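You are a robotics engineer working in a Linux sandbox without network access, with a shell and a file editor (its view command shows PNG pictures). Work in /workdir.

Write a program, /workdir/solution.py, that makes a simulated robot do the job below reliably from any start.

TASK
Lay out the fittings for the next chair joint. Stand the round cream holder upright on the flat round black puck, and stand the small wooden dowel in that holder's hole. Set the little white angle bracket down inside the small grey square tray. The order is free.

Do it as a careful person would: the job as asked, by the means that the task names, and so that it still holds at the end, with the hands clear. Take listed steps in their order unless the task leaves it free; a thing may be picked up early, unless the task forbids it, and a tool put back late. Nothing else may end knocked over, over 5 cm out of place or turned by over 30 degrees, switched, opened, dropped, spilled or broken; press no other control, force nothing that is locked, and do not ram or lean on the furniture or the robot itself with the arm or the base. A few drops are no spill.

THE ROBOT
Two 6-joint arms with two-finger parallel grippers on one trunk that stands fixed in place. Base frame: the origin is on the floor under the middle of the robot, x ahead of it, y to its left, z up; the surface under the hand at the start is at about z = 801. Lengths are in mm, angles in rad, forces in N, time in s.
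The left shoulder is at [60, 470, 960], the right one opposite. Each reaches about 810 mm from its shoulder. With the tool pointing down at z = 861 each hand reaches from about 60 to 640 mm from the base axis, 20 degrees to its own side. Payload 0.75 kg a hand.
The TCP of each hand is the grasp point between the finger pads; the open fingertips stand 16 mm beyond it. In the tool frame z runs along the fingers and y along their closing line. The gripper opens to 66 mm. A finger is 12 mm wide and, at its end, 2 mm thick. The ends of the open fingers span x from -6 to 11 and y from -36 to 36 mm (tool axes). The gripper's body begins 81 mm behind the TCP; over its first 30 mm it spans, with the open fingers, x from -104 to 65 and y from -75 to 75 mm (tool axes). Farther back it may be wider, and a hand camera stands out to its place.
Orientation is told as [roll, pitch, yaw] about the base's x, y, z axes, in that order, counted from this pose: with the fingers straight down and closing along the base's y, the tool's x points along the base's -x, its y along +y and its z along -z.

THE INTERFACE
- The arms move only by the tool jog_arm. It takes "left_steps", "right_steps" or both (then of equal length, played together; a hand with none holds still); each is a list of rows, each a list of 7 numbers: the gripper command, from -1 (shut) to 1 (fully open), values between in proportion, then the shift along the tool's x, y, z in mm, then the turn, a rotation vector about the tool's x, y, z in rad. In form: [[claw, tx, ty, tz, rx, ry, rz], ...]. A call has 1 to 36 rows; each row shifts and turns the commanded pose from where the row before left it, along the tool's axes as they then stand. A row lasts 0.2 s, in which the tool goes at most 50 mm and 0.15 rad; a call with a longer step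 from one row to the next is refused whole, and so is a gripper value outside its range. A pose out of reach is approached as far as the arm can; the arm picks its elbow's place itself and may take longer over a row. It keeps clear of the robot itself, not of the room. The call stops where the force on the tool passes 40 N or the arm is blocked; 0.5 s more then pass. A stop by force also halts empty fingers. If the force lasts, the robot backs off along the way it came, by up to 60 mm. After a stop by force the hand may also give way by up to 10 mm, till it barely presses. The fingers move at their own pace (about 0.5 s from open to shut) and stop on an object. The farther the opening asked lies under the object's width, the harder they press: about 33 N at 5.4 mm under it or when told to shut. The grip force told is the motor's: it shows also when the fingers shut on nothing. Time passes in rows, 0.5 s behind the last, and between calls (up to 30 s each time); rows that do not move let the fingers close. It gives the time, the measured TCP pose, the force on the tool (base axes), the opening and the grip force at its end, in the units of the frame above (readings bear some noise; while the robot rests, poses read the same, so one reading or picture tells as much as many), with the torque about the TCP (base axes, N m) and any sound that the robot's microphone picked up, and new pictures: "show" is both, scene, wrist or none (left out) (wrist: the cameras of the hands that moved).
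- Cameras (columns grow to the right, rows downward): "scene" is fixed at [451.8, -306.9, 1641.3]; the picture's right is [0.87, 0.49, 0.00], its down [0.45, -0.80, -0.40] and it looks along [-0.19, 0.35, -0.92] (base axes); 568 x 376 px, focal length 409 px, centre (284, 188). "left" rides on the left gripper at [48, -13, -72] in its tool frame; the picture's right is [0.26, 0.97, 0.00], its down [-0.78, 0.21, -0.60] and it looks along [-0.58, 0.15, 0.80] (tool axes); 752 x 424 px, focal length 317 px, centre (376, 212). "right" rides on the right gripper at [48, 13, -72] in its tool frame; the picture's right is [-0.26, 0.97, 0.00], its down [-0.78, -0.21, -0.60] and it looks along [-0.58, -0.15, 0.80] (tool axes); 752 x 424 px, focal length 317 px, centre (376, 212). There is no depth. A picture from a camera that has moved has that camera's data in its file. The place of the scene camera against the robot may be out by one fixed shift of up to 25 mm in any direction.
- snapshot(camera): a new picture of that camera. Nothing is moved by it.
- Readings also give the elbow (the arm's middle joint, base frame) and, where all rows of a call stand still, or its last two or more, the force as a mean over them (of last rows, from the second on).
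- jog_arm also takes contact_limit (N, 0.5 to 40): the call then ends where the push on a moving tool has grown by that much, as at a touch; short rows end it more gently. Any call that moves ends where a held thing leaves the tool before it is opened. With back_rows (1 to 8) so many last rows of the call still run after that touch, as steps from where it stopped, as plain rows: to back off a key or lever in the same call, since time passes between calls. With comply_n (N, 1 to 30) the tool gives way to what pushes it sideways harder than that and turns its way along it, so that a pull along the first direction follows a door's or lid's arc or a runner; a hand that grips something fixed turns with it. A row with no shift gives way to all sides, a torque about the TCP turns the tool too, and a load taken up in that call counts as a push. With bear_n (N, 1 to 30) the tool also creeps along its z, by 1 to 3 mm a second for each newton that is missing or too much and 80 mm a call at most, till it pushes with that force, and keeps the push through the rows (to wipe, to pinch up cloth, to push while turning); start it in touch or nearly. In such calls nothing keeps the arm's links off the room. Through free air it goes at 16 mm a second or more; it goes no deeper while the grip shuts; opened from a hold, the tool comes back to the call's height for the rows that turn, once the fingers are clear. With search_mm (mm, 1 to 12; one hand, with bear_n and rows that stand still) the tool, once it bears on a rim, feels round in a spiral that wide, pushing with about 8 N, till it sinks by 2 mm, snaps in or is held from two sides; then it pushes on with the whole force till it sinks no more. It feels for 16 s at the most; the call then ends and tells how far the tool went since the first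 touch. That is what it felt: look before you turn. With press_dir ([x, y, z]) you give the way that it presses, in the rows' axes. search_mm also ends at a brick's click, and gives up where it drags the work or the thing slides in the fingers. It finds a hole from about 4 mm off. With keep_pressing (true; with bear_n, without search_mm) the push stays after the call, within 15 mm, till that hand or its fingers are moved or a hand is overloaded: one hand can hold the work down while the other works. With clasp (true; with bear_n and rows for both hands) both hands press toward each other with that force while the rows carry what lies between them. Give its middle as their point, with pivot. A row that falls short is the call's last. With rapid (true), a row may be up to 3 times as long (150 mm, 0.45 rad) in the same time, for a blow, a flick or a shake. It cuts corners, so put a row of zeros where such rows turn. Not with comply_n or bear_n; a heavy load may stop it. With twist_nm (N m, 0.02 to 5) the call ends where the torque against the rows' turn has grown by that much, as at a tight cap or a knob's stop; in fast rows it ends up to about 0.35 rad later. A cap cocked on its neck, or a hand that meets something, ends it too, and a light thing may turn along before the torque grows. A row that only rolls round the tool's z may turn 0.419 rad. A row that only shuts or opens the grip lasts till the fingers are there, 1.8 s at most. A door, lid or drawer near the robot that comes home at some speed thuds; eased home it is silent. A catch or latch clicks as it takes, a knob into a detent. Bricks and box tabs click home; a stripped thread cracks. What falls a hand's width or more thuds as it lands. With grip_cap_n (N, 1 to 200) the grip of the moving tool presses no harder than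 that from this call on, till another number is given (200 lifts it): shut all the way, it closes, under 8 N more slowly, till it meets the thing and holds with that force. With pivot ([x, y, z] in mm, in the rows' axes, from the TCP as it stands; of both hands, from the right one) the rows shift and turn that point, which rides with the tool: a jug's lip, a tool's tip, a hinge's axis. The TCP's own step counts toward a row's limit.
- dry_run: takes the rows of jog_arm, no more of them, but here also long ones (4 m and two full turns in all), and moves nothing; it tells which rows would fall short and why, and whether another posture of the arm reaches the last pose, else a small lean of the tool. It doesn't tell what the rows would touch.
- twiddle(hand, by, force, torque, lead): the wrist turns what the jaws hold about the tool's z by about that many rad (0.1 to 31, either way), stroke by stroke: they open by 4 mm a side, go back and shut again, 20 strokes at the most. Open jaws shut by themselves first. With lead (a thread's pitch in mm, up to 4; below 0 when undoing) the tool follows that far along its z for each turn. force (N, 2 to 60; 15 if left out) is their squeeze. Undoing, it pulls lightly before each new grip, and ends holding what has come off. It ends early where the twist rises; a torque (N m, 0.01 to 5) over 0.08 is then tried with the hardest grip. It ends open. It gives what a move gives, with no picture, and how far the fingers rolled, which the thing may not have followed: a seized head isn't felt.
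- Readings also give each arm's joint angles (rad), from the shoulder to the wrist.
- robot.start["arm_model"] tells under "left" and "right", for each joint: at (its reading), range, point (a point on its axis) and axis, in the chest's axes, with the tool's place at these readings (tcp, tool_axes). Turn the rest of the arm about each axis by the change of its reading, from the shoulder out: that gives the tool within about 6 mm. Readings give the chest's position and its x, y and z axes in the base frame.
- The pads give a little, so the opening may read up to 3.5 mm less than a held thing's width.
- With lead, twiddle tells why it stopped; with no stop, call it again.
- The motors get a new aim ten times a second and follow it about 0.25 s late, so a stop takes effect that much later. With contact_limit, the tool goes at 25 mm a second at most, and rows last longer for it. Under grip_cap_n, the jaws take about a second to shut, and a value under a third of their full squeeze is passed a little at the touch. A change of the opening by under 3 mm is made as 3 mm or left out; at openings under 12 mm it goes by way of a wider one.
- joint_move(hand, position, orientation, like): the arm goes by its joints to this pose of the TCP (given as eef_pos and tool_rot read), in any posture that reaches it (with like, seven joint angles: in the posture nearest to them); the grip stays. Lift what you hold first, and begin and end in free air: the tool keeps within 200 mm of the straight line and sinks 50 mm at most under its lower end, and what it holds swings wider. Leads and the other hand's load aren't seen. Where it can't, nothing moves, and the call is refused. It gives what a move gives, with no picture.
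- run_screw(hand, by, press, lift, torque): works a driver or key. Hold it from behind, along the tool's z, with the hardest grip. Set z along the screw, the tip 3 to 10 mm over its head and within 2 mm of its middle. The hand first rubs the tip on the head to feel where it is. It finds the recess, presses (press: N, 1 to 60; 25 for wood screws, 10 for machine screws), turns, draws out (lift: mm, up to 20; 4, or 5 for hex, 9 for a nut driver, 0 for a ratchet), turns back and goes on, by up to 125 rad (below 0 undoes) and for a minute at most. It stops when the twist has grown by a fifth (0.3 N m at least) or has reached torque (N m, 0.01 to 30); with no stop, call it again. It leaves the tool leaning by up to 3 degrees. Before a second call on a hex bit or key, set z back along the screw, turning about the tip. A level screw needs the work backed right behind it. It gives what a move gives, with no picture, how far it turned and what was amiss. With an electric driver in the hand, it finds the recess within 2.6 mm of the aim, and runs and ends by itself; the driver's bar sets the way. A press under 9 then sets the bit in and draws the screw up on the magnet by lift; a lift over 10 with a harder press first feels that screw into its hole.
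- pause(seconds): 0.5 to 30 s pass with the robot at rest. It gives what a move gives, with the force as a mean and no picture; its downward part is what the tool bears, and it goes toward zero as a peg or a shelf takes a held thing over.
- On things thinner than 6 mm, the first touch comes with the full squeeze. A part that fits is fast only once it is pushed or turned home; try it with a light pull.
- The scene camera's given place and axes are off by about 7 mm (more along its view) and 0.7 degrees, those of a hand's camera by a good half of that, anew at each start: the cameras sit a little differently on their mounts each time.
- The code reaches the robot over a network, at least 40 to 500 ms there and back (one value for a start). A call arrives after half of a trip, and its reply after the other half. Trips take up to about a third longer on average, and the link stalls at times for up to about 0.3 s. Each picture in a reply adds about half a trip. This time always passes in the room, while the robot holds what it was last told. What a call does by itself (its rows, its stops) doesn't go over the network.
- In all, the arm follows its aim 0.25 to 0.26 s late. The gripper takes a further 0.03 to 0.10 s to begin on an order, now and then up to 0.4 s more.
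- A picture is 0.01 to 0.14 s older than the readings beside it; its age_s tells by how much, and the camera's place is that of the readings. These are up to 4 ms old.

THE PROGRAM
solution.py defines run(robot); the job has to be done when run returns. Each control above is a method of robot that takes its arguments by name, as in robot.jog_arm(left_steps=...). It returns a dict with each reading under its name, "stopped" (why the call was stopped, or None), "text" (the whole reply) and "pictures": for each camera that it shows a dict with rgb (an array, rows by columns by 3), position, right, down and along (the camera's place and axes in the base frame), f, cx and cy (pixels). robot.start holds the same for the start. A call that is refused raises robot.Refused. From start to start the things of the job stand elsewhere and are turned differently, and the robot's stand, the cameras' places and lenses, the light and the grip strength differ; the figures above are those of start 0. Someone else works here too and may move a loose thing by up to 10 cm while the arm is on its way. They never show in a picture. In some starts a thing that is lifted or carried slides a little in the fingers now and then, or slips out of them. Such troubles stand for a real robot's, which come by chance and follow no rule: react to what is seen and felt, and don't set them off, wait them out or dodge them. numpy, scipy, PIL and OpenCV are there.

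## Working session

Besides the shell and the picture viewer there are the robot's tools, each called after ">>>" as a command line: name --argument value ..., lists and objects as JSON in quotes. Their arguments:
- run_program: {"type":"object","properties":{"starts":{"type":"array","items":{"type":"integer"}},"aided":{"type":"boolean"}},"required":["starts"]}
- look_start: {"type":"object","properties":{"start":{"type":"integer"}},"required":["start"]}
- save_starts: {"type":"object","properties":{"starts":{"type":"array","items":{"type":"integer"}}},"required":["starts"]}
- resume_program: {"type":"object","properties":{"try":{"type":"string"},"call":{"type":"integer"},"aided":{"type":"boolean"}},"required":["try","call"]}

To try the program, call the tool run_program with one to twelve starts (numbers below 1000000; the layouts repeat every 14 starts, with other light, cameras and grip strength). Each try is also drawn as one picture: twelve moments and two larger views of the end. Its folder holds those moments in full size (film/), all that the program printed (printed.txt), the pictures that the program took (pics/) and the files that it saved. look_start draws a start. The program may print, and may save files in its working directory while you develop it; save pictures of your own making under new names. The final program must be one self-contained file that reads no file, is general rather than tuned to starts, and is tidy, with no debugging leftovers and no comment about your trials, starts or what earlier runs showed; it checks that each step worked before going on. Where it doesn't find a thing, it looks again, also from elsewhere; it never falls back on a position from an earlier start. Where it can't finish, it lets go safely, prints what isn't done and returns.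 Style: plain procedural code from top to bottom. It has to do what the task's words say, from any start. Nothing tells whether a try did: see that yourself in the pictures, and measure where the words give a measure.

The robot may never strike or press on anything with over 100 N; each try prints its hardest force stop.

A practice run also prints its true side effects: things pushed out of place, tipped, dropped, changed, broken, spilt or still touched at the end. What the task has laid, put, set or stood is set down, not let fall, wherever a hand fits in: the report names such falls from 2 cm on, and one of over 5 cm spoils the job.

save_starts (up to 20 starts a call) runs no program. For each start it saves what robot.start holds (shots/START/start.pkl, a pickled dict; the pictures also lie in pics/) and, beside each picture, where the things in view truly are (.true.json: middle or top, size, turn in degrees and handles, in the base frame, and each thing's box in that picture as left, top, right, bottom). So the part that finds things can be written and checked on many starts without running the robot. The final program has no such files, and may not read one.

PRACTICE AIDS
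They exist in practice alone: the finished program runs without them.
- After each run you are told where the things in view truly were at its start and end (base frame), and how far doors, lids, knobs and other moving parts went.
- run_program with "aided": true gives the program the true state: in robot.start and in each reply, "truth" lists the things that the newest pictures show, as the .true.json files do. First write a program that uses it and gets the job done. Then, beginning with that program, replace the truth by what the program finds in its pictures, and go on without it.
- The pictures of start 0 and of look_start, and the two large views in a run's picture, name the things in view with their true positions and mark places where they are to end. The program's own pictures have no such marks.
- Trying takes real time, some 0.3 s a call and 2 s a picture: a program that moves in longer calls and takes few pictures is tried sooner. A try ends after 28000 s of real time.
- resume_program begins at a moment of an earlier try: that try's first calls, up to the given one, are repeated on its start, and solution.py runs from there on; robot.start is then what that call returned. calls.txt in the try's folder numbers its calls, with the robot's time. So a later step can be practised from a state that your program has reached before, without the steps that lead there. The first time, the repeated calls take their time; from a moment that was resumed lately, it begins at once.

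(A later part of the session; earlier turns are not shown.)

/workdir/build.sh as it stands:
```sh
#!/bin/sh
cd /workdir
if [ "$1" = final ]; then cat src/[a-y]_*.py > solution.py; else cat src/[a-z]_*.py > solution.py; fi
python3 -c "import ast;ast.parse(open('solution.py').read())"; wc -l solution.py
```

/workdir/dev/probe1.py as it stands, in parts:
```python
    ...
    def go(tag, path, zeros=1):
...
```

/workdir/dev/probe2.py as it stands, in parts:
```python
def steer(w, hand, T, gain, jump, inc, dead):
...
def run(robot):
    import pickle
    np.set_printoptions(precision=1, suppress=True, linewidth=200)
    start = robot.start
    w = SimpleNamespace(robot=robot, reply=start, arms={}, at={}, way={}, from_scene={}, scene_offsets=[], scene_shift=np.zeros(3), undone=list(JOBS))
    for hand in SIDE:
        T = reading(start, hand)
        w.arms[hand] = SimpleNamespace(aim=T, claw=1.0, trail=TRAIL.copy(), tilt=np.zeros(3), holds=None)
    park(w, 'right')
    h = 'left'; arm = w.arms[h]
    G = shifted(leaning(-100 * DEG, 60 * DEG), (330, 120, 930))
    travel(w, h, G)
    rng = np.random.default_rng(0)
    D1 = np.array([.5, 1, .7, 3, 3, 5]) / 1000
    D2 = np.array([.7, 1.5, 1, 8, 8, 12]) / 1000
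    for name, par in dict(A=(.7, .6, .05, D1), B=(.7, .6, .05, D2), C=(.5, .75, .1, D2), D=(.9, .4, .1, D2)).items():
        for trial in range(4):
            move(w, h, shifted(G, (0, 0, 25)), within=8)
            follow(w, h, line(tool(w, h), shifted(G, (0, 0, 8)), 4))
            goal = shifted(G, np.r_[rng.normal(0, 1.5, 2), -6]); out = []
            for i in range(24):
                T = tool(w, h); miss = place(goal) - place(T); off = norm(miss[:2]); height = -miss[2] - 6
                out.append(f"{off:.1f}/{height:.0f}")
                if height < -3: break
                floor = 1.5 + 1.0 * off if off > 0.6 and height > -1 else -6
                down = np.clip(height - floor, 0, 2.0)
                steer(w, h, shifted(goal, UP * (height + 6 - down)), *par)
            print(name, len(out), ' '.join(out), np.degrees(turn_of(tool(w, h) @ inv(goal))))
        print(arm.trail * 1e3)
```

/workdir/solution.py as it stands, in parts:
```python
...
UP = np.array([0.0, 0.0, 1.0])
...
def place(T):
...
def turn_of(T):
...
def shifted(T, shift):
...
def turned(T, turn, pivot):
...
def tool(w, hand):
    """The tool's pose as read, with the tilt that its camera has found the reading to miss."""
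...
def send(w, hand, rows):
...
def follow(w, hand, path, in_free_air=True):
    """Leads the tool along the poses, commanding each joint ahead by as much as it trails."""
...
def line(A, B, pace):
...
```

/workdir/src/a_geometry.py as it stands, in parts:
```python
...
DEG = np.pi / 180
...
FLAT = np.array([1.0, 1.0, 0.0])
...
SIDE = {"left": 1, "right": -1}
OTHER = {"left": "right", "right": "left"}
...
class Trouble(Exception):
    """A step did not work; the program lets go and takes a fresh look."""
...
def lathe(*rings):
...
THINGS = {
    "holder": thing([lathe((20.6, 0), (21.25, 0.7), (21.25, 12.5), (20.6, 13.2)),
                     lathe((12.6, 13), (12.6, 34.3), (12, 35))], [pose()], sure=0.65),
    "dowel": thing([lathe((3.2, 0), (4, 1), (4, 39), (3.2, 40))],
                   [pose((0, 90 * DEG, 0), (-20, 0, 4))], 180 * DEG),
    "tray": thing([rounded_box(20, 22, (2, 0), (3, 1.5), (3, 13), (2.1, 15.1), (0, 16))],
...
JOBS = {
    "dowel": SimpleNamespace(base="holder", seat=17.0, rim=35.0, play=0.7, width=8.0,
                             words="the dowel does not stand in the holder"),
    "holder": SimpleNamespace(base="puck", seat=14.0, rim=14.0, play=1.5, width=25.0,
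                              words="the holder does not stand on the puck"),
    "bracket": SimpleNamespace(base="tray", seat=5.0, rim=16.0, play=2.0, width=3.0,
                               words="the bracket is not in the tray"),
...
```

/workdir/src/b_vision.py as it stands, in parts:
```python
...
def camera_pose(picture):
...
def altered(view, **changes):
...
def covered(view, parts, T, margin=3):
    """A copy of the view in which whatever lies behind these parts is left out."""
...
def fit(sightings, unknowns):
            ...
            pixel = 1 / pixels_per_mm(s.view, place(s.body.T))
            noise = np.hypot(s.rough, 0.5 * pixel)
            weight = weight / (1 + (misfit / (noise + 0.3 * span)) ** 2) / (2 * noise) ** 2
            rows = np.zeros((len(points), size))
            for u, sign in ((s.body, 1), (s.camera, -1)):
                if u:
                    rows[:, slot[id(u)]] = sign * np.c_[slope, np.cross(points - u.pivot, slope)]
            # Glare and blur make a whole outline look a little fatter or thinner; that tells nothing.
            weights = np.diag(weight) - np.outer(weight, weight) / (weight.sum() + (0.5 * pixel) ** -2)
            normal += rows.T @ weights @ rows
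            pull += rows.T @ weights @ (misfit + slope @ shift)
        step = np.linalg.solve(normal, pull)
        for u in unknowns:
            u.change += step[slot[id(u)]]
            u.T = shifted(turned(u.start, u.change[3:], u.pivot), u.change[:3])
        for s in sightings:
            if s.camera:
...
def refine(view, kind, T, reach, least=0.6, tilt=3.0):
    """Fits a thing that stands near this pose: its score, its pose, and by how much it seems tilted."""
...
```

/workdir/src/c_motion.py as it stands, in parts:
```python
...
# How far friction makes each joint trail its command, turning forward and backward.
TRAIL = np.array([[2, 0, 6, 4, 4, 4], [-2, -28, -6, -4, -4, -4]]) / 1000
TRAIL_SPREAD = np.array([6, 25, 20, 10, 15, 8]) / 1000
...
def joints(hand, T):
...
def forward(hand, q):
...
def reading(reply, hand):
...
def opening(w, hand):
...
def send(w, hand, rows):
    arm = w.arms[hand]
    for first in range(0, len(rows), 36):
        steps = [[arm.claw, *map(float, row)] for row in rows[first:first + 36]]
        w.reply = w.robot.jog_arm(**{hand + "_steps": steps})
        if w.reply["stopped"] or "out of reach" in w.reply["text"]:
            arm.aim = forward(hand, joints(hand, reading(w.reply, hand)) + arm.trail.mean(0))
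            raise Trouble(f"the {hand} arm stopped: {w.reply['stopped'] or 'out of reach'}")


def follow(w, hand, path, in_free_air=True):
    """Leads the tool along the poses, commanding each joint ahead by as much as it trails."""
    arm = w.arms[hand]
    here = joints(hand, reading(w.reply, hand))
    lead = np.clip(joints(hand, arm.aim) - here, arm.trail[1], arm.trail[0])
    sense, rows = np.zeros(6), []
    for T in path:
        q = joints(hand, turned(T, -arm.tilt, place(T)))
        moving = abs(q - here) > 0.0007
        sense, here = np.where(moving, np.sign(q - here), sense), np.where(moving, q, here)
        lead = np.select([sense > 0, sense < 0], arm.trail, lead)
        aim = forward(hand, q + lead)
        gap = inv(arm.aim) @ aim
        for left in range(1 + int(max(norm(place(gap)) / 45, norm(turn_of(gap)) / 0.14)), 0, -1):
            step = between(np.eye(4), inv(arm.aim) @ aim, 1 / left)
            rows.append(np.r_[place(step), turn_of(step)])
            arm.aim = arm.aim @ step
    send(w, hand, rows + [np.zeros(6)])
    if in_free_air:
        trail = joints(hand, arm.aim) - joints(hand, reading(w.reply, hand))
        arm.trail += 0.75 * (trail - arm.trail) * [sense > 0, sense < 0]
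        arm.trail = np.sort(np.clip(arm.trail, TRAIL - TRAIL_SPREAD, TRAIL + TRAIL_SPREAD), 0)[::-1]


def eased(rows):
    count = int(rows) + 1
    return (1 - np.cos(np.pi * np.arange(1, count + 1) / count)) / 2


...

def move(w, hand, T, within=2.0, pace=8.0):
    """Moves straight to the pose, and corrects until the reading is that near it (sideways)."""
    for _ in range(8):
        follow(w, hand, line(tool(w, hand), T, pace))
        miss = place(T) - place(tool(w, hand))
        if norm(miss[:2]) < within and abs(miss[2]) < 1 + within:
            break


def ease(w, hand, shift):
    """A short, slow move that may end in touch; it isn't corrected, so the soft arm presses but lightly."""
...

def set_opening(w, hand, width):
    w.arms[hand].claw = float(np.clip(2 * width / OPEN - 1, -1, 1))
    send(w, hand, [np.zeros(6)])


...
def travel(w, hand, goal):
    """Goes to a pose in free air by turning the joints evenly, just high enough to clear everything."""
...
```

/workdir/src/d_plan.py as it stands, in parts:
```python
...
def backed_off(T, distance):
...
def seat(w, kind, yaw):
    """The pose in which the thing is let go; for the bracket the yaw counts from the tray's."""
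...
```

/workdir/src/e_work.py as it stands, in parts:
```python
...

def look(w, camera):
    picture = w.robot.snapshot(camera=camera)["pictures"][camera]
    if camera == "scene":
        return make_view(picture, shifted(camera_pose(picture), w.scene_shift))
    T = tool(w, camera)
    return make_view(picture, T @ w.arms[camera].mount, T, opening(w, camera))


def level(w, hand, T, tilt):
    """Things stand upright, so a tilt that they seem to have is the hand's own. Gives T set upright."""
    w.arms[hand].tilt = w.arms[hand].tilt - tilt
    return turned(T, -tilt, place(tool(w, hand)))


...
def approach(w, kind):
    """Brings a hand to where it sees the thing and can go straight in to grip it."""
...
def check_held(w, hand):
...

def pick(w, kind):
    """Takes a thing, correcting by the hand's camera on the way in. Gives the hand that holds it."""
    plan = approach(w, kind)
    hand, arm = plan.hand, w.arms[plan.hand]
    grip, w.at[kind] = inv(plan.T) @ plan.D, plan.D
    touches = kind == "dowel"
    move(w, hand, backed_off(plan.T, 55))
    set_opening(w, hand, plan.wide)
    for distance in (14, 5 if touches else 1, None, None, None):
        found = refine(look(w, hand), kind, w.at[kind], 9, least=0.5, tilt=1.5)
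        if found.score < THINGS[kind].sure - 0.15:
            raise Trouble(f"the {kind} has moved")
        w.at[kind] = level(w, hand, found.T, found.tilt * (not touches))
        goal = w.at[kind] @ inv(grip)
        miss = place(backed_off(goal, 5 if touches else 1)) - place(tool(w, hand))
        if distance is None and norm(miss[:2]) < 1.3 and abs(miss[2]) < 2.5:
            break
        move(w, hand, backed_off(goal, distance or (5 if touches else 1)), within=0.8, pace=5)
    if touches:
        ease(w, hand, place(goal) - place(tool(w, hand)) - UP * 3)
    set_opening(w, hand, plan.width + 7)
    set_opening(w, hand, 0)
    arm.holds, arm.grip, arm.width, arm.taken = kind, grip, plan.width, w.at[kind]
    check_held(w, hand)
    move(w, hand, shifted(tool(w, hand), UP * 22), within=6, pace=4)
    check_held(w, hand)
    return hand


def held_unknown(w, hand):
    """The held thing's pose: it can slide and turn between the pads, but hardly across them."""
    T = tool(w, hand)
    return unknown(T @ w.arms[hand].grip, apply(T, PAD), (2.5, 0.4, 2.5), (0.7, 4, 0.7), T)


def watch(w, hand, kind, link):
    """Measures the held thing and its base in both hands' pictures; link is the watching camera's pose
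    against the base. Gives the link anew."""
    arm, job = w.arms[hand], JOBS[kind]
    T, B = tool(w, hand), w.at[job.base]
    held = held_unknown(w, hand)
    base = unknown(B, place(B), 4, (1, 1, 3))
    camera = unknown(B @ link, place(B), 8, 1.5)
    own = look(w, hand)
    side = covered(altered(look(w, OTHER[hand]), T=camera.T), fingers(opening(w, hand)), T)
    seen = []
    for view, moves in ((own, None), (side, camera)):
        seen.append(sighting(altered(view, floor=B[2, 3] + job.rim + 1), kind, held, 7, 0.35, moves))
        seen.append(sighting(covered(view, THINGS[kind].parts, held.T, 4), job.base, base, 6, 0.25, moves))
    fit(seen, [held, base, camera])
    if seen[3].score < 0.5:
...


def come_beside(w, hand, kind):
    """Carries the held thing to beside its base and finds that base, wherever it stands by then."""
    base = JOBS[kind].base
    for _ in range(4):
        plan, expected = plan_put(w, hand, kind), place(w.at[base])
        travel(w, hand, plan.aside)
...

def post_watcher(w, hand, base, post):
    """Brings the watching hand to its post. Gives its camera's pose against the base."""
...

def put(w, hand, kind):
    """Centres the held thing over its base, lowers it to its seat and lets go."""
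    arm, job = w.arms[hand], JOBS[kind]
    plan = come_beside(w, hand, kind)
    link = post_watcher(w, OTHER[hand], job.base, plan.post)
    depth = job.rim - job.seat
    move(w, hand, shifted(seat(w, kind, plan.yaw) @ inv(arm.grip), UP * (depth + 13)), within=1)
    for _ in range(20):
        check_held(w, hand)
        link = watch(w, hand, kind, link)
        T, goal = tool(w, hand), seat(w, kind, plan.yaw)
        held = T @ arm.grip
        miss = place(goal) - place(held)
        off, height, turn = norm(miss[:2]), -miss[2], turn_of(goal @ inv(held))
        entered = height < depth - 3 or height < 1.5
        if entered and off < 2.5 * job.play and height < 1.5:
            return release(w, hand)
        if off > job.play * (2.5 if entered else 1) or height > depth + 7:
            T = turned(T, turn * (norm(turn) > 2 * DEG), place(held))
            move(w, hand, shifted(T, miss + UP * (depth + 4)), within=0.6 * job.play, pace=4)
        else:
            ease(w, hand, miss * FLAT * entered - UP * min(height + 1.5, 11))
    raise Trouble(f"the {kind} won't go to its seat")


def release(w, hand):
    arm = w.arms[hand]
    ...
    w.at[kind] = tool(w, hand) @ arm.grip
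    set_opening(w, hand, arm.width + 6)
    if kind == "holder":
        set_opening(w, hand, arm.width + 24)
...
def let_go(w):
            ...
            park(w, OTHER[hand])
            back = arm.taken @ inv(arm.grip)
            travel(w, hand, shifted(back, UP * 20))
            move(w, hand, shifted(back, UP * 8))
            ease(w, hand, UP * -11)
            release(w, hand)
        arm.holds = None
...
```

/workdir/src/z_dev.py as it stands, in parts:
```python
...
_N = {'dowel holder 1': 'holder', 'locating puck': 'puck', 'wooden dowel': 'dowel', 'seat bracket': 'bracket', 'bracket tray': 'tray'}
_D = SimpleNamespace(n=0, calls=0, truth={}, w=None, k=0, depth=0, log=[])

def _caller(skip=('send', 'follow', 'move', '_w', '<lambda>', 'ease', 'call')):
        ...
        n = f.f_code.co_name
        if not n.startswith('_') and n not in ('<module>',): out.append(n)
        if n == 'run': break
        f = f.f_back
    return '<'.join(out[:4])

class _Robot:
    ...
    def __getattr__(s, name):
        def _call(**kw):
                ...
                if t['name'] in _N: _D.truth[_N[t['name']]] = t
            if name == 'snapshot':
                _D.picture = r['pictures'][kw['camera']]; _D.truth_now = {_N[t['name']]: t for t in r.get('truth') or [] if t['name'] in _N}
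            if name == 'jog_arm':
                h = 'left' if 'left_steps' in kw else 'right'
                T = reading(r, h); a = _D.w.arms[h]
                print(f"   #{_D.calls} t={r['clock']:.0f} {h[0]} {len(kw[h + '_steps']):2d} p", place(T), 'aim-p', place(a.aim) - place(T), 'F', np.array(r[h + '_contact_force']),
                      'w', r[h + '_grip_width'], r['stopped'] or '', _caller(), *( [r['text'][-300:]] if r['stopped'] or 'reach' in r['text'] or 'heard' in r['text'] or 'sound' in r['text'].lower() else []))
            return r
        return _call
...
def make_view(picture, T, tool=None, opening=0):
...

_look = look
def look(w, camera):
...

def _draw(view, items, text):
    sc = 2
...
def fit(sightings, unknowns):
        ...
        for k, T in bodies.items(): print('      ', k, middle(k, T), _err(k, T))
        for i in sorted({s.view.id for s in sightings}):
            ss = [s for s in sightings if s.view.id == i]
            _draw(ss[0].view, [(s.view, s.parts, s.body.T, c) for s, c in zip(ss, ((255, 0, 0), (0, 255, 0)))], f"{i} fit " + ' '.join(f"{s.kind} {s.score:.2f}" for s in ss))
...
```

>>> run_program --starts '[0,3]' --aided true

```text
start 0: the program ran to its end; ended at 325 s after 290 calls; force stops 0; side effects: none; picture: runs/010_start0/film.png
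truly, at the start (base frame, mm): dowel holder 1 middle [322.0, 64.0, 819.0], turned -50.0 degrees; locating puck middle [520.0, -93.0, 808.0], turned -9.0 degrees; wooden dowel middle [380.0, 150.0, 805.0], turned -90.0 degrees; hole of dowel holder 1 top [322.0, 64.0, 815.0], turned -50.0 degrees; seat bracket middle [362.0, -256.0, 812.0], turned -108.0 degrees; bracket nest top [441.0, -238.0, 806.0], turned -15.0 degrees; bracket tray middle [441.0, -238.0, 809.0], turned -15.0 degrees
truly, at the end (base frame, mm): dowel holder 1 middle [322.0, 64.0, 819.0], turned -50.0 degrees; locating puck middle [520.0, -93.0, 808.0], turned -9.0 degrees; wooden dowel middle [380.0, 150.0, 805.0], turned -90.0 degrees; hole of dowel holder 1 top [322.0, 64.0, 815.0], turned -50.0 degrees; seat bracket middle [362.0, -256.0, 812.0], turned -108.0 degrees; bracket nest top [441.0, -238.0, 806.0], turned -15.0 degrees; bracket tray middle [441.0, -238.0, 809.0], turned -15.0 degrees; long spacer block middle [520.0, -536.0, 825.0], turned -90.0 degrees
A 18 0.5/10 0.6/8 0.4/7 1.2/5 0.7/4 0.7/0 1.1/1 0.8/0 1.1/1 0.7/1 1.0/1 1.1/1 0.2/0 0.4/0 0.3/-0 0.4/-1 0.2/-3 0.3/-5 [0.  0.  0.1]
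A 12 0.9/8 2.1/5 0.4/2 1.5/1 0.6/-0 0.5/0 0.7/-0 0.2/-1 0.4/-0 0.4/-1 0.4/-2 0.6/-4 [-0.1  0.1  0. ]
A 8 0.9/8 0.8/6 0.2/2 0.2/2 0.6/2 0.5/0 0.3/-2 0.5/-4 [ 0.1  0.5 -0.1]
A 7 2.3/9 1.1/7 0.8/5 0.2/2 0.9/-0 0.4/-1 0.3/-4 [0.3 0.1 0.3]
[[  0.5  13.4   7.5   9.5   0.3   6.1]
 [ -1.9 -20.7 -13.7  -3.   -8.2  -8.5]]
B 24 2.0/9 1.0/7 0.5/5 2.0/3 2.0/3 1.8/3 0.5/3 0.6/2 1.1/2 0.9/2 0.6/3 1.1/2 1.2/2 0.7/3 0.8/4 0.8/4 1.0/3 0.9/3 1.2/4 1.2/4 1.2/4 1.1/4 1.2/4 1.3/5 [-0.3 -0.2 -0.3]
B 17 0.5/7 0.4/5 1.0/4 1.3/2 1.0/2 1.5/2 1.3/2 1.0/2 0.8/2 0.5/1 1.0/2 0.2/1 0.5/1 0.9/0 1.0/-1 0.9/-1 0.4/-4 [-0.   0.5  0.2]
B 24 3.5/8 1.2/7 0.3/6 0.7/6 1.5/5 1.8/2 0.9/2 0.6/2 0.3/2 0.4/3 1.0/1 1.5/1 0.4/1 2.1/1 2.1/1 1.2/1 1.5/1 1.5/1 1.2/0 1.2/-0 0.8/0 0.2/-0 0.6/0 0.7/-1 [-0.1 -0.3 -0.1]
B 14 2.6/8 0.7/6 0.6/6 0.4/5 1.1/3 0.7/2 0.5/3 0.5/3 1.6/2 1.7/1 1.2/0 0.6/-2 0.9/-3 1.1/-5 [ 0.  -0.  -0.3]
[[  0.2  11.7   7.2   5.3  -6.2   1.3]
 [ -3.1 -25.5  -4.1   5.2  -8.9  -3.8]]
C 23 1.7/7 1.3/4 1.2/4 1.1/4 2.1/3 2.6/2 1.8/1 1.4/0 1.1/1 0.5/1 1.7/0 2.0/0 2.2/0 1.8/0 1.3/0 1.1/1 1.0/1 1.5/0 2.6/-1 3.4/-1 2.3/-1 1.0/-2 1.3/-4 [ 0.1  0.4 -0.4]
C 8 1.3/7 0.3/5 1.0/4 0.7/2 0.6/1 0.4/-0 0.2/-2 0.6/-4 [0.2 0.2 0. ]
C 24 2.9/9 2.4/8 0.1/8 1.2/6 0.7/6 0.8/6 1.0/4 0.6/1 1.0/-0 1.6/-1 1.0/-0 0.9/-0 0.8/-0 1.2/-0 1.1/0 1.0/0 0.6/0 0.2/0 0.9/0 1.5/-0 1.4/0 0.3/0 0.3/0 1.4/-1 [-0.4 -0.1 -0.2]
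C 11 0.8/8 0.7/7 0.5/6 0.6/3 0.7/2 1.5/-1 1.2/-1 0.4/0 1.8/-1 2.2/-2 0.9/-4 [ 0.  -0.1 -0.5]
[[  3.2  10.5   6.4  11.6   1.2  -1.8]
 [ -1.6 -27.2  -6.6   6.   -6.  -10.2]]
D 7 1.9/10 1.5/8 1.3/4 0.6/4 1.9/0 1.9/-1 0.9/-5 [ 0.1  0.3 -0.3]
D 24 2.4/6 2.0/3 2.5/1 1.1/3 0.8/3 0.7/3 2.6/2 1.9/3 0.9/3 0.8/3 0.8/3 2.1/3 1.0/4 1.2/3 1.2/3 1.3/3 1.2/3 1.2/3 1.2/3 1.2/3 0.9/3 0.6/3 0.3/2 0.2/1 [0.  0.6 0.1]
D 19 2.5/8 0.7/7 1.1/5 1.5/1 1.0/1 1.2/2 0.9/2 0.7/2 0.2/1 1.7/-0 0.9/1 0.8/-0 0.6/-0 0.7/1 0.5/0 1.6/-1 2.1/-2 0.7/-3 1.4/-3 [ 0.1  0.3 -0.3]
D 24 1.0/8 0.3/8 2.4/7 1.0/5 1.8/4 1.5/4 1.4/4 1.5/4 1.6/3 1.3/3 1.2/3 1.3/3 1.3/3 1.3/3 1.3/3 1.4/3 1.4/3 1.4/3 1.4/3 1.4/3 1.4/3 0.9/3 1.3/3 1.3/3 [-0.1 -0.  -0.4]
[[ -0.6  11.7   2.7  11.   -3.8  -4. ]
 [ -2.  -25.9  -8.2   6.   -8.8 -10.9]]

start 3: the program ran to its end; ended at 381 s after 293 calls; force stops 0; side effects: none; picture: runs/010_start3/film.png
truly, at the start (base frame, mm): dowel holder 1 middle [309.0, 88.0, 819.0], turned 79.0 degrees; locating puck middle [623.0, -37.0, 808.0], turned -105.0 degrees; wooden dowel middle [380.0, 150.0, 805.0], turned -90.0 degrees; hole of dowel holder 1 top [309.0, 88.0, 815.0], turned 79.0 degrees; seat bracket middle [224.0, -194.0, 812.0], turned -95.0 degrees; bracket nest top [407.0, -49.0, 806.0], turned -68.0 degrees; bracket tray middle [407.0, -49.0, 809.0], turned -68.0 degrees
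truly, at the end (base frame, mm): dowel holder 1 middle [309.0, 88.0, 819.0], turned 79.0 degrees; locating puck middle [623.0, -37.0, 808.0], turned -105.0 degrees; wooden dowel middle [380.0, 150.0, 805.0], turned -90.0 degrees; hole of dowel holder 1 top [309.0, 88.0, 815.0], turned 79.0 degrees; seat bracket middle [224.0, -194.0, 812.0], turned -95.0 degrees; bracket nest top [407.0, -49.0, 806.0], turned -68.0 degrees; bracket tray middle [407.0, -49.0, 809.0], turned -68.0 degrees; long spacer block middle [520.0, -536.0, 825.0], turned -90.0 degrees
A 20 0.5/11 0.5/9 0.9/8 1.0/6 1.1/4 0.5/4 0.3/3 0.9/1 0.9/0 0.5/1 0.8/1 0.6/-0 1.4/0 0.7/-2 1.7/-1 0.6/-2 0.6/-1 0.5/-2 0.3/-3 0.1/-5 [-0.1 -0.1 -0.2]
A 9 0.7/9 0.6/6 0.3/4 1.0/4 0.5/2 0.3/1 0.2/-1 0.6/-2 0.5/-5 [ 0.1 -0.1  0.1]
A 24 1.8/8 0.6/6 0.5/3 0.4/3 0.9/1 0.9/0 1.0/0 0.4/0 1.0/1 0.7/0 1.2/-0 0.3/0 1.4/1 0.9/0 1.5/0 1.4/0 1.1/-1 1.2/-0 0.9/0 0.9/1 0.9/1 0.8/1 0.6/1 0.3/1 [-0.1 -0.2 -0.2]
A 10 3.2/8 1.8/6 1.6/5 0.9/4 0.4/2 0.6/0 1.6/-2 1.1/-2 1.0/-3 1.7/-5 [ 0.3 -0.2  0.5]
[[  2.3  13.2   6.    3.3  -1.    0. ]
 [ -1.4 -22.2  -9.5   2.3  -6.3  -4.8]]
B 24 1.6/8 1.5/6 1.1/4 1.5/2 0.7/3 0.8/4 0.9/4 0.9/4 0.8/4 0.7/4 0.7/3 0.8/3 0.7/3 0.6/4 0.7/4 0.9/4 1.1/4 0.9/4 1.0/4 0.9/2 0.7/2 1.1/3 0.8/4 1.0/4 [-0.2 -0.1 -0.5]
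B 24 0.2/8 1.4/6 2.0/5 1.9/4 2.2/3 2.1/1 1.4/2 0.9/1 1.2/0 1.6/0 0.6/1 0.9/1 0.9/1 0.8/2 1.1/3 0.9/4 0.7/5 0.6/4 0.6/4 0.5/4 1.4/2 1.7/1 1.7/1 1.6/1 [ 0.1  0.3 -0.3]
B 24 4.7/8 2.6/6 2.7/4 2.5/4 1.5/4 0.4/6 0.7/6 0.7/6 0.8/4 0.9/4 1.4/3 1.6/3 1.8/3 1.3/3 0.9/4 1.0/4 1.2/3 1.5/3 1.1/3 1.0/3 1.1/4 0.9/4 1.0/3 0.9/2 [-0.1 -0.7 -0.2]
B 9 1.6/9 0.8/6 0.6/6 0.5/6 0.3/3 0.1/2 0.5/-1 0.1/-1 1.2/-4 [ 0.  -0.1 -0.1]
[[  0.7  11.7   7.8   3.4   0.7   3.1]
 [ -3.2 -26.   -7.5  -1.9 -10.4  -3. ]]
C 24 1.4/8 0.4/6 0.4/4 0.4/3 0.4/2 0.8/-1 1.1/-1 1.3/1 1.0/1 0.7/2 0.5/2 0.4/3 0.3/2 1.0/2 1.0/2 1.3/4 1.2/5 1.0/5 0.7/4 0.8/3 0.6/3 0.7/3 0.7/3 0.3/2 [-0.4  0.3  0.4]
C 13 1.6/9 1.0/6 1.0/5 2.5/3 1.6/3 1.3/3 0.9/2 0.6/2 0.4/2 0.5/2 0.7/-2 0.7/-3 0.3/-5 [ 0.2 -0.   0.1]
C 12 2.6/8 1.6/5 0.6/3 0.7/-0 0.9/0 1.3/0 1.8/0 1.3/0 1.1/-0 0.4/-1 0.6/-1 0.7/-4 [0.4 0.4 0.3]
C 14 1.5/9 0.8/7 0.5/7 1.1/5 1.8/3 1.4/4 1.2/4 1.3/3 0.8/1 0.8/1 0.6/0 0.3/0 1.8/-2 1.8/-4 [ 0.3  0.4 -0.2]
[[  2.7  15.2   6.9   6.2   4.4   1.8]
 [  0.7 -18.2 -11.1   1.7  -7.1  -1.4]]
D 15 3.2/8 2.9/2 0.6/1 1.0/1 0.7/0 0.4/0 1.1/-0 1.7/-2 1.0/-1 1.3/-1 1.1/-1 1.1/-1 0.5/-2 1.2/-3 1.7/-4 [ 0.1  0.3 -0.1]
D 9 1.7/7 1.0/5 0.9/4 0.7/3 0.5/2 0.7/1 1.2/-0 0.5/-2 0.2/-3 [-0.1 -0.4 -0.1]
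D 12 2.4/8 0.7/6 1.0/1 1.3/0 0.9/-0 0.9/-1 0.8/-1 0.7/-1 0.8/-1 0.9/-2 0.8/-2 1.2/-6 [ 0.1  0.1 -0.2]
D 24 3.2/8 1.0/5 1.1/5 2.7/3 2.5/2 0.7/2 0.7/2 0.6/1 1.0/1 1.2/0 1.2/0 1.1/0 1.1/0 0.7/1 0.7/0 0.5/1 0.8/0 0.8/0 0.8/2 0.5/1 0.4/1 0.4/0 0.7/-1 0.9/-3 [-0.2  0.3  0.4]
[[  1.6  14.6   8.2   1.1  -3.5   2.5]
 [ -3.9 -24.1  -5.1  -1.4  -8.3   1.1]]
```

```bash
cd /workdir; python3 - <<'EOF'
s=open('dev/probe2.py').read()
a=s.index("    for name, par in")
s=s[:a]+'''    def cart(w, hand, T, gain):
        arm = w.arms[hand]; now = tool(w, hand)
        miss = place(T) - place(now)
        aim = turned(shifted(arm.aim, miss * (gain, gain, 1)), 0.3 * turn_of(T @ inv(now)), place(arm.aim))
        step = inv(arm.aim) @ aim; arm.aim = aim
        send(w, hand, [np.r_[place(step), turn_of(step)]])
    for name, f in dict(E=lambda T: cart(w, h, T, .5), G=lambda T: cart(w, h, T, .9), F=lambda T: steer(w, h, T, .6, .3, 0, D1 * 0), A=lambda T: steer(w, h, T, .7, .6, .05, D1)).items():
        errs = []
        for trial in range(6):
            follow(w, h, line(tool(w, h), shifted(G, (0, 0, 25)), 12))
            follow(w, h, line(tool(w, h), shifted(G, (0, 0, 12)), 4))
            goal = shifted(G, np.r_[rng.normal(0, 1., 2), -6]); out = []
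            for i in range(24):
                T = tool(w, h); miss = place(goal) - place(T); off = norm(miss[:2]); height = -miss[2] - 6
                out.append(f"{off:.1f}/{height:.0f}")
                if height < 2: errs.append(off)
                if height < -2: break
                f(shifted(goal, UP * (height + 6 - 1.5)))
            print(name, len(out), ' '.join(out), np.degrees(turn_of(tool(w, h) @ inv(goal))))
        print(name, 'RMS', round(np.sqrt(np.mean(np.square(errs))), 2), round(np.mean(np.array(errs) < .8), 2))
'''
open('dev/probe2.py','w').write(s)
EOF
cat src/[a-y]_*.py dev/probe2.py > solution.py
```

```text
(no output)
```

>>> run_program --starts '[0,3]' --aided true

```text
start 0: the program ran to its end; ended at 383 s after 346 calls; force stops 0; side effects: none; picture: runs/011_start0/film.png
truly, at the start (base frame, mm): dowel holder 1 middle [322.0, 64.0, 819.0], turned -50.0 degrees; locating puck middle [520.0, -93.0, 808.0], turned -9.0 degrees; wooden dowel middle [380.0, 150.0, 805.0], turned -90.0 degrees; hole of dowel holder 1 top [322.0, 64.0, 815.0], turned -50.0 degrees; seat bracket middle [362.0, -256.0, 812.0], turned -108.0 degrees; bracket nest top [441.0, -238.0, 806.0], turned -15.0 degrees; bracket tray middle [441.0, -238.0, 809.0], turned -15.0 degrees
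truly, at the end (base frame, mm): dowel holder 1 middle [322.0, 64.0, 819.0], turned -50.0 degrees; locating puck middle [520.0, -93.0, 808.0], turned -9.0 degrees; wooden dowel middle [380.0, 150.0, 805.0], turned -90.0 degrees; hole of dowel holder 1 top [322.0, 64.0, 815.0], turned -50.0 degrees; seat bracket middle [362.0, -256.0, 812.0], turned -108.0 degrees; bracket nest top [441.0, -238.0, 806.0], turned -15.0 degrees; bracket tray middle [441.0, -238.0, 809.0], turned -15.0 degrees; long spacer block middle [520.0, -536.0, 825.0], turned -90.0 degrees
11 0.9/13 0.6/10 0.3/9 0.9/8 0.9/5 1.0/3 1.0/2 1.0/1 1.0/-0 1.0/-1 0.9/-2 [-0.1 -0.   0.2]
E 10 1.9/12 0.9/9 0.5/8 0.6/6 0.1/5 0.1/4 0.3/3 0.3/1 0.4/-1 0.4/-2 [0.  0.1 0. ]
E 9 4.2/13 2.7/10 2.6/6 1.9/4 1.4/2 0.7/1 0.4/-0 0.4/-2 1.0/-4 [ 0.   0.1 -0.1]
E 10 1.3/12 1.1/10 1.1/9 0.8/8 0.2/6 0.6/4 0.1/2 0.5/1 0.8/-1 1.3/-4 [0.1 0.3 0. ]
E 10 0.6/11 1.0/10 0.4/7 0.5/6 0.1/5 0.9/2 0.8/-0 1.2/-0 1.8/-0 1.2/-4 [ 0.1 -0.1  0.2]
E RMS 0.96 0.29
G 11 1.8/12 2.2/11 1.4/9 0.7/8 1.2/5 0.2/3 0.7/1 0.6/0 0.4/-0 0.7/-2 1.2/-2 [-0.1  0.  -0.1]
G 11 3.3/12 0.1/11 0.3/9 1.0/7 1.1/6 0.9/3 0.3/1 2.0/0 1.3/-0 0.5/-1 0.5/-3 [-0.1 -0.1  0.2]
G 8 1.9/13 1.5/11 0.7/10 0.4/9 0.5/7 0.8/3 1.1/1 1.0/-3 [0.5 0.6 0. ]
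G 10 1.1/12 0.4/10 0.8/9 0.8/6 0.8/5 1.5/2 1.4/2 1.5/1 1.5/-1 0.9/-4 [-0.1  0.3 -0.2]
G 11 2.8/12 2.6/10 0.7/9 0.8/7 0.7/5 0.5/3 0.5/3 0.2/2 0.2/1 0.3/-2 0.3/-4 [ 0.   0.1 -0. ]
G 10 0.8/12 0.6/10 0.5/10 0.9/8 0.4/7 0.2/4 0.5/1 0.9/1 0.4/-1 0.4/-4 [-0.1  0.3  0. ]
G RMS 0.92 0.58
F 18 1.9/13 2.0/10 1.8/8 0.7/6 0.4/6 0.5/4 0.3/4 0.2/2 1.4/1 1.6/1 1.0/0 0.5/1 0.1/0 0.5/-0 0.5/-0 1.2/-1 1.1/-2 1.1/-4 [0.1 0.4 0. ]
F 21 1.3/12 0.5/11 0.5/10 0.4/10 0.4/10 0.5/10 0.7/10 0.4/9 0.8/7 0.5/5 0.1/5 0.5/4 0.5/4 0.6/4 0.5/3 0.5/0 0.2/-1 0.1/-1 0.4/-1 0.7/-1 0.8/-3 [-0.1  0.1 -0. ]
F 23 0.9/12 0.8/10 0.5/9 0.9/9 2.1/9 1.7/8 1.5/7 0.6/6 0.6/6 0.7/5 1.1/3 1.3/3 1.6/2 1.8/2 1.1/0 1.1/0 0.7/1 0.5/1 1.3/1 0.7/0 0.6/-0 0.4/-1 0.3/-2 [ 0.1  0.1 -0.1]
F 15 2.3/10 0.9/9 0.8/8 1.4/7 1.4/6 0.6/4 0.2/4 1.6/3 0.8/3 0.3/1 0.5/0 0.7/0 1.2/-1 0.8/-1 0.4/-3 [ 0.   0.1 -0.1]
F 16 1.2/14 1.6/11 1.5/10 0.5/10 0.7/8 0.9/8 1.1/8 1.2/6 1.2/4 1.0/3 1.5/3 0.6/3 0.5/-1 0.9/-0 1.2/-2 1.3/-4 [ 0.   0.1 -0.2]
F 19 1.3/12 0.5/10 0.3/10 1.0/9 0.6/8 0.4/7 1.3/6 1.7/4 1.5/4 0.6/2 1.3/1 1.5/0 0.7/1 1.1/1 1.2/0 0.5/-0 0.7/-1 0.8/-2 1.1/-3 [-0.  -0.1  0.2]
F RMS 0.93 0.53
A 13 0.9/12 1.2/12 0.9/9 0.6/9 1.2/9 1.5/8 0.3/6 0.3/5 0.3/4 0.8/4 0.3/2 0.5/0 0.5/-4 [ 0.2  0.3 -0. ]
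A 15 1.2/12 0.7/10 0.3/10 0.2/6 0.4/6 0.7/6 0.7/5 1.3/4 0.7/4 0.4/3 0.6/4 0.6/1 0.4/0 0.7/-0 1.1/-4 [0.2 0.6 0. ]
A 13 2.7/12 1.2/11 0.7/10 0.4/10 0.4/9 0.4/9 1.4/7 1.7/5 0.3/3 0.8/3 0.4/1 0.2/-1 0.1/-2 [-0.  -0.1 -0.2]
A 12 1.4/12 0.4/10 0.9/8 0.8/6 1.2/6 1.2/5 0.8/4 1.3/2 1.3/0 0.3/-1 0.5/-2 1.1/-2 [-0.2  0.2  0.1]
A 10 1.3/9 0.7/8 1.4/6 1.1/3 1.2/3 1.0/3 0.5/3 1.1/0 0.3/-1 1.1/-3 [0.3 0.5 0.1]
A 19 0.9/14 1.5/12 0.9/11 0.5/10 1.2/8 1.3/8 1.1/8 0.6/6 0.4/6 0.3/5 1.1/4 0.7/4 0.8/3 0.8/2 1.1/1 0.6/-1 0.8/-1 0.7/-1 0.8/-4 [-0.2  0.1 -0.1]
A RMS 0.79 0.61

start 3: the program ran to its end; ended at 482 s after 376 calls; force stops 0; side effects: none; picture: runs/011_start3/film.png
truly, at the start (base frame, mm): dowel holder 1 middle [309.0, 88.0, 819.0], turned 79.0 degrees; locating puck middle [623.0, -37.0, 808.0], turned -105.0 degrees; wooden dowel middle [380.0, 150.0, 805.0], turned -90.0 degrees; hole of dowel holder 1 top [309.0, 88.0, 815.0], turned 79.0 degrees; seat bracket middle [224.0, -194.0, 812.0], turned -95.0 degrees; bracket nest top [407.0, -49.0, 806.0], turned -68.0 degrees; bracket tray middle [407.0, -49.0, 809.0], turned -68.0 degrees
truly, at the end (base frame, mm): dowel holder 1 middle [309.0, 88.0, 819.0], turned 79.0 degrees; locating puck middle [623.0, -37.0, 808.0], turned -105.0 degrees; wooden dowel middle [380.0, 150.0, 805.0], turned -90.0 degrees; hole of dowel holder 1 top [309.0, 88.0, 815.0], turned 79.0 degrees; seat bracket middle [224.0, -194.0, 812.0], turned -95.0 degrees; bracket nest top [407.0, -49.0, 806.0], turned -68.0 degrees; bracket tray middle [407.0, -49.0, 809.0], turned -68.0 degrees; long spacer block middle [520.0, -536.0, 825.0], turned -90.0 degrees
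E 11 2.9/13 2.4/10 2.7/9 0.5/6 0.6/5 0.5/3 0.6/2 2.1/1 1.9/0 1.1/-1 0.3/-2 [-0.1 -0.2 -0.3]
E 11 1.1/11 1.4/9 0.2/9 0.3/7 0.4/6 0.1/5 0.3/4 0.6/0 0.5/-1 0.7/-2 0.6/-3 [-0.1  0.  -0.1]
E 10 1.4/12 0.7/10 0.8/9 0.5/8 0.7/7 0.7/6 0.6/3 0.8/2 0.8/1 0.8/-2 [ 0.2  0.2 -0. ]
E RMS 1.01 0.58
G 10 1.2/13 1.1/9 1.1/9 0.3/8 0.6/6 0.8/4 0.5/2 1.2/0 1.4/-1 0.2/-3 [ 0.   0.2 -0. ]
G 11 3.1/13 1.6/10 1.1/9 1.0/9 0.3/7 0.7/5 0.8/4 0.9/1 0.5/-1 0.7/-1 0.8/-4 [-0.1  0.  -0.1]
G 10 0.5/13 0.5/12 0.5/9 0.9/8 0.6/6 0.7/6 0.6/3 0.6/1 0.2/-1 0.7/-3 [0.1 0.3 0.2]
G 12 1.8/11 0.7/9 0.5/8 0.9/8 0.8/5 0.7/3 0.7/2 0.7/1 0.6/1 0.3/-1 0.0/-2 0.3/-4 [-0.1  0.1 -0. ]
G 11 2.3/13 0.5/12 0.3/10 0.3/9 0.1/7 0.4/6 1.2/4 1.1/2 0.7/-0 0.7/-1 0.5/-5 [0.3 0.1 0.1]
G 9 0.3/12 0.6/11 0.5/9 0.7/7 0.4/6 1.6/5 0.4/3 0.8/2 2.1/-4 [ 0.6  0.3 -0. ]
G RMS 0.83 0.71
F 21 0.6/11 0.6/10 1.0/7 0.8/7 0.4/7 0.4/7 0.3/6 0.8/7 1.1/5 0.1/5 0.4/4 0.6/4 0.1/3 0.7/2 0.4/1 0.3/0 1.0/0 0.8/-0 0.8/-1 0.6/-1 1.3/-4 [ 0.4  0.4 -0.1]
F 24 1.2/14 0.8/13 0.7/12 0.3/12 0.2/12 0.3/11 0.3/12 0.2/12 0.4/12 0.4/11 0.4/10 0.7/8 1.0/8 1.5/7 1.5/7 0.4/6 0.3/5 0.1/3 1.5/3 1.4/3 0.7/1 0.4/1 0.4/1 0.6/-2 [-0.1  0.3  0.1]
F 22 1.6/11 0.9/10 1.2/9 0.2/8 0.8/6 1.1/5 1.0/4 0.4/3 1.3/3 1.2/2 1.2/1 0.9/0 0.5/-1 0.9/-1 0.3/-1 0.2/-0 1.1/1 0.6/-0 0.6/-1 0.2/-1 0.2/-2 0.3/-2 [-0.1 -0.1 -0. ]
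F 24 2.6/12 2.2/10 0.5/10 0.2/10 0.6/10 0.5/11 0.7/10 0.5/10 1.1/9 1.2/9 1.1/8 1.0/7 0.9/7 0.6/7 0.1/6 0.3/6 0.4/4 0.7/4 0.4/3 0.6/3 0.8/0 0.6/0 0.5/-0 1.6/-1 [-0.1 -0.2  0.1]
F 18 0.9/12 0.1/9 0.7/9 0.6/8 0.6/8 0.4/7 1.3/6 1.5/5 0.6/4 0.4/4 0.2/3 0.2/3 0.2/2 1.2/-0 0.7/-1 0.5/-1 0.3/-2 0.8/-3 [ 0.   0.1 -0.2]
F 20 1.3/13 1.2/12 0.9/11 0.6/10 0.2/10 1.0/9 1.0/7 1.1/7 1.3/7 0.4/6 0.3/5 0.9/4 0.3/4 0.6/2 0.6/1 0.4/-0 0.3/-0 1.2/-1 1.1/-1 1.5/-3 [-0.  -0.3 -0.1]
F RMS 0.79 0.62
A 10 0.4/10 0.7/7 0.4/7 0.6/6 0.6/5 1.0/4 0.3/2 0.3/0 0.9/-1 0.9/-3 [ 0.1  0.3 -0.1]
A 16 0.4/15 0.8/11 0.6/10 0.6/9 0.7/9 1.1/8 0.2/6 0.5/5 0.7/4 1.0/4 0.5/2 0.7/0 1.1/0 1.0/-0 0.9/-1 0.3/-2 [0.1 0.  0.2]
A 19 2.2/13 1.4/12 0.3/10 0.5/10 0.4/10 0.4/9 0.9/7 1.9/7 0.6/6 1.0/6 0.8/6 0.8/4 0.8/3 0.6/2 0.4/0 0.7/-0 0.6/-1 0.2/-2 0.7/-3 [-0.2 -0.2  0. ]
A 13 2.6/10 0.9/8 0.5/7 1.3/7 0.6/5 0.4/4 0.5/4 0.7/3 0.6/2 0.6/2 0.1/0 0.6/-1 0.7/-2 [-0.1  0.1 -0.3]
A 14 1.9/12 2.1/11 1.3/9 1.6/7 0.9/6 1.5/5 1.1/4 0.8/4 0.5/3 0.4/2 0.3/2 0.5/-0 0.7/-1 1.2/-2 [ 0.1  0.3 -0.1]
A 14 3.4/14 2.5/12 0.7/11 1.0/11 0.2/10 0.3/8 0.9/7 0.3/6 0.1/6 0.5/3 0.8/1 0.6/0 0.3/-1 0.7/-2 [-0.  -0.1 -0.2]
A RMS 0.69 0.73
```

```bash
cd /workdir; python3 - <<'EOF'
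import re
def sub(f,a,b):
    s=open(f).read(); assert s.count(a)==1,(f,a,s.count(a)); open(f,'w').write(s.replace(a,b))
def cut(f,a,b,new):
    s=open(f).read(); i=s.index(a); j=s.index(b,i); open(f,'w').write(s[:i]+new+s[j:])
c='src/c_motion.py'; e='src/e_work.py'
cut(c,'def move(','def set_opening','''def move(w, hand, T, within=2.5, pace=8.0):
    """Moves straight to the pose, and corrects if the reading is not that near it."""
    for _ in range(3):
        follow(w, hand, line(tool(w, hand), T, pace))
        if norm((place(T) - place(tool(w, hand))) * (1, 1, 0.7)) < within:
            break


def command(w, hand, aim):
    step, w.arms[hand].aim = inv(w.arms[hand].aim) @ aim, aim
    send(w, hand, [np.r_[place(step), turn_of(step)]])


def lower(w, hand, goal):
    """Sinks to the pose in small steps, keeping in line with it, or until something bears the tool.

    The arm is soft, so it presses with a few newtons at most. Gives the height that is left.
    """
    arm, T = w.arms[hand], tool(w, hand)
    follow(w, hand, [shifted(T, -UP)])
    heights = []
    while True:
        T = tool(w, hand)
        miss = place(goal) - place(T)
        heights.append(-miss[2])
        if heights[-1] < 0.8 or len(heights) > 4 and heights[-5] - heights[-1] < 2:
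            return heights[-1]
        step = np.clip(0.8 * miss, -3, 3) * FLAT - 2 * UP
        command(w, hand, turned(shifted(arm.aim, step), 0.3 * turn_of(goal @ inv(T)), place(arm.aim)))


def slack_aim(w, hand):
    """The command at which no joint pulls either way."""
    return forward(hand, joints(hand, reading(w.reply, hand)) + w.arms[hand].trail.mean(0))


''')
sub(c,"arm.aim = forward(hand, joints(hand, reading(w.reply, hand)) + arm.trail.mean(0))","arm.aim = slack_aim(w, hand)")
sub(c,"def follow(w, hand, path, in_free_air=True):","def follow(w, hand, path):")
cut(c,"    if in_free_air:","\n\ndef eased",'''    trail = joints(hand, arm.aim) - joints(hand, reading(w.reply, hand))
    arm.trail += 0.5 * (trail - arm.trail) * [sense > 0, sense < 0]
    arm.trail = np.sort(np.clip(arm.trail, TRAIL - TRAIL_SPREAD, TRAIL + TRAIL_SPREAD), 0)[::-1]
''')
sub(c,"TRAIL = np.array([[2, 0, 6, 4, 4, 4], [-2, -28, -6, -4, -4, -4]]) / 1000","TRAIL = np.array([[2, 10, 6, 4, 4, 4], [-2, -25, -6, -4, -4, -4]]) / 1000")
cut(e,"def look(","def level",'''def hand_views(w, *hands):
    """Pictures from these hands' cameras, taken together with fresh readings."""
    still = {hand + "_steps": [[w.arms[hand].claw] + [0.0] * 6] for hand in hands}
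    w.reply = w.robot.jog_arm(show="wrist", **still)
    return [make_view(w.reply["pictures"][hand], tool(w, hand) @ w.arms[hand].mount, tool(w, hand), opening(w, hand))
            for hand in hands]


def look(w, camera):
    if camera in SIDE:
        return hand_views(w, camera)[0]
    picture = w.robot.snapshot(camera=camera)["pictures"][camera]
    return make_view(picture, shifted(camera_pose(picture), w.scene_shift))


''')
cut(e,"def pick(","def held_unknown",'''def pick(w, kind):
    """Takes a thing, correcting by the hand's camera on the way in. Gives the hand that holds it."""
    plan = approach(w, kind)
    hand, arm = plan.hand, w.arms[plan.hand]
    grip, w.at[kind] = inv(plan.T) @ plan.D, plan.D
    flat = kind == "dowel"
    for distance, height in ((55, 0), (6, 10)):
        move(w, hand, shifted(backed_off(w.at[kind] @ inv(grip), distance), UP * height), pace=5)
        set_opening(w, hand, plan.wide)
        found = refine(look(w, hand), kind, w.at[kind], 9, least=0.5, tilt=1.5)
        if found.score < THINGS[kind].sure - 0.15:
            raise Trouble(f"the {kind} has moved")
        w.at[kind] = level(w, hand, found.T, found.tilt * (not flat))
    # The dowel is so low that the fingertips have to feel for the table.
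    if lower(w, hand, shifted(w.at[kind] @ inv(grip), -UP * 6 * flat)) > 4 + 6 * flat:
        raise Trouble(f"the fingers don't get down to the {kind}")
    command(w, hand, slack_aim(w, hand))
    set_opening(w, hand, plan.width + 7)
    set_opening(w, hand, 0)
    arm.holds, arm.grip, arm.width, arm.taken = kind, grip, plan.width, tool(w, hand)
    check_held(w, hand)
    move(w, hand, shifted(tool(w, hand), UP * 22), within=6, pace=4)
    check_held(w, hand)
    return hand


''')
sub(e,'''    T, B = tool(w, hand), w.at[job.base]
    held = held''','''    own, side = hand_views(w, hand, OTHER[hand])
    T, B = tool(w, hand), w.at[job.base]
    held = held''')
sub(e,'''    own = look(w, hand)
    side = covered(altered(look(w, OTHER[hand]), T=camera.T),''','''    side = covered(altered(side, T=camera.T),''')
cut(e,"def put(","def release",'''def put(w, hand, kind):
    """Centres the held thing over its base, lowers it to its seat and lets go."""
    arm, job = w.arms[hand], JOBS[kind]
    plan = come_beside(w, hand, kind)
    link = post_watcher(w, OTHER[hand], job.base, plan.post)

    def goal(height):
        return shifted(seat(w, kind, plan.yaw) @ inv(arm.grip), UP * height)

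    depth = job.rim - job.seat
    for _ in range(12):
        move(w, hand, goal(depth + 13), pace=5)
        link = watch(w, hand, kind, link)
        if misses(w, hand, goal(0), 5, 3):
            continue
        lower(w, hand, goal(depth + 6))
        link = watch(w, hand, kind, link)
        if not misses(w, hand, goal(0), 3.5, 4) and lower(w, hand, goal(-job.sink)) < job.sink + 3.5:
            return release(w, hand)
    raise Trouble(f"the {kind} won't go to its seat")


''')
sub(e,"def put(",'''def misses(w, hand, goal, sideways, degrees):
    T = tool(w, hand)
    return norm((place(goal) - place(T))[:2]) > sideways or norm(turn_of(goal @ inv(T))) > degrees * DEG


def put(''')
sub(e,'''    own, side = hand_views(w, hand, OTHER[hand])
''','''    own, side = hand_views(w, hand, OTHER[hand])
    check_held(w, hand)
''')
sub(e,'''    set_opening(w, hand, arm.width + 6)
''','''    command(w, hand, slack_aim(w, hand))
    set_opening(w, hand, arm.width + 6)
''')
sub(e,'''            back = arm.taken @ inv(arm.grip)
            travel(w, hand, shifted(back, UP * 20))
            move(w, hand, shifted(back, UP * 8))
            ease(w, hand, UP * -11)
''','''            travel(w, hand, shifted(arm.taken, UP * 20))
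            lower(w, hand, shifted(arm.taken, UP * -6))
''')
a='src/a_geometry.py'
sub(a,"lathe((12.6, 13), (12.6, 34.3), (12, 35))","lathe((12.6, 13), (12.6, 33.7), (11.3, 35))")
sub(a,"play=0.7","sink=0.0"); sub(a,"play=1.5","sink=6.0"); sub(a,"play=2.0","sink=6.0")
sub('src/b_vision.py',"(weight.sum() + (0.5 * pixel) ** -2)","(weight.sum() + pixel ** -2)")
sub(e,"for _ in range(4):\n        try","for _ in range(6):\n        try")
z='src/z_dev.py'
cut(z,"_look = look","def _draw",'''def _keep(w, v, camera):
    v.cam = camera
    _D.log.append(dict(call=_D.calls, cam=camera, T=v.T, tool=v.tool, opening=v.opening, f=v.f, centre=v.centre, truth=_D.truth_now, at=dict(w.at), way=dict(w.way), who=_caller(),
                       reply={k: x for k, x in w.reply.items() if k not in ('pictures', 'text')}, arms={h: dict(vars(a)) for h, a in w.arms.items()}))


_look, _hand_views = look, hand_views
def look(w, camera):
    v = _look(w, camera)
    if camera == 'scene': _keep(w, v, camera)
    return v


def hand_views(w, *hands):
    vs = _hand_views(w, *hands)
    for v, h in zip(vs, hands): _keep(w, v, h)
    return vs


_lower = lower
def lower(w, hand, goal):
    _D.quiet = []
    try:
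        return _lower(w, hand, goal)
    finally:
        q, _D.quiet = _D.quiet, None
        print(f"   #{_D.calls} lower", place(goal), ' '.join(f"{norm((p - place(goal))[:2]):.1f}/{p[2] - goal[2, 3]:.1f}" for p in q), 'F', w.reply[hand + '_contact_force'], _caller())


''')
sub(z,"depth=0, log=[])","depth=0, log=[], quiet=None)")
sub(z,'''            if name == 'snapshot':
                _D.picture = r['pictures'][kw['camera']]; _D.truth_now = {_N[t['name']]: t for t in r.get('truth') or [] if t['name'] in _N}
            if name == 'jog_arm':
                h = 'left' if 'left_steps' in kw else 'right'
                T = reading(r, h); a = _D.w.arms[h]
''','''            _D.truth_now = {_N[t['name']]: t for t in r.get('truth') or [] if t['name'] in _N}
            if name == 'jog_arm' and 'show' not in kw:
                h = 'left' if 'left_steps' in kw else 'right'
                T = tool(SimpleNamespace(reply=r, arms=_D.w.arms), h); a = _D.w.arms[h]
                if _D.quiet is not None and not r['stopped']:
                    _D.quiet.append(place(T)); return r
''')
sub(z,'''        if not n.startswith('_') and n not in ('<module>',): out.append(n)''','''        if not n.startswith('_') and n not in ('<module>', 'send', 'follow', 'look', 'hand_views', 'run') and n not in out: out.append(n)''')
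sub(z,"return '<'.join(out[:4])","return '<'.join(out[:3])")
sub(z,'''        for i in sorted({s.view.id for s in sightings}):
            ss = [s for s in sightings if s.view.id == i]''','''        for i, _ in {(s.view.id, id(s.view.rgb)): 0 for s in sightings}:
            ss = [s for s in sightings if id(s.view.rgb) == _]''')
sub(z,"""'aim-p', place(a.aim) - place(T), 'F'""","""'F'""")
EOF
./build.sh
```

```text
1233 solution.py
```

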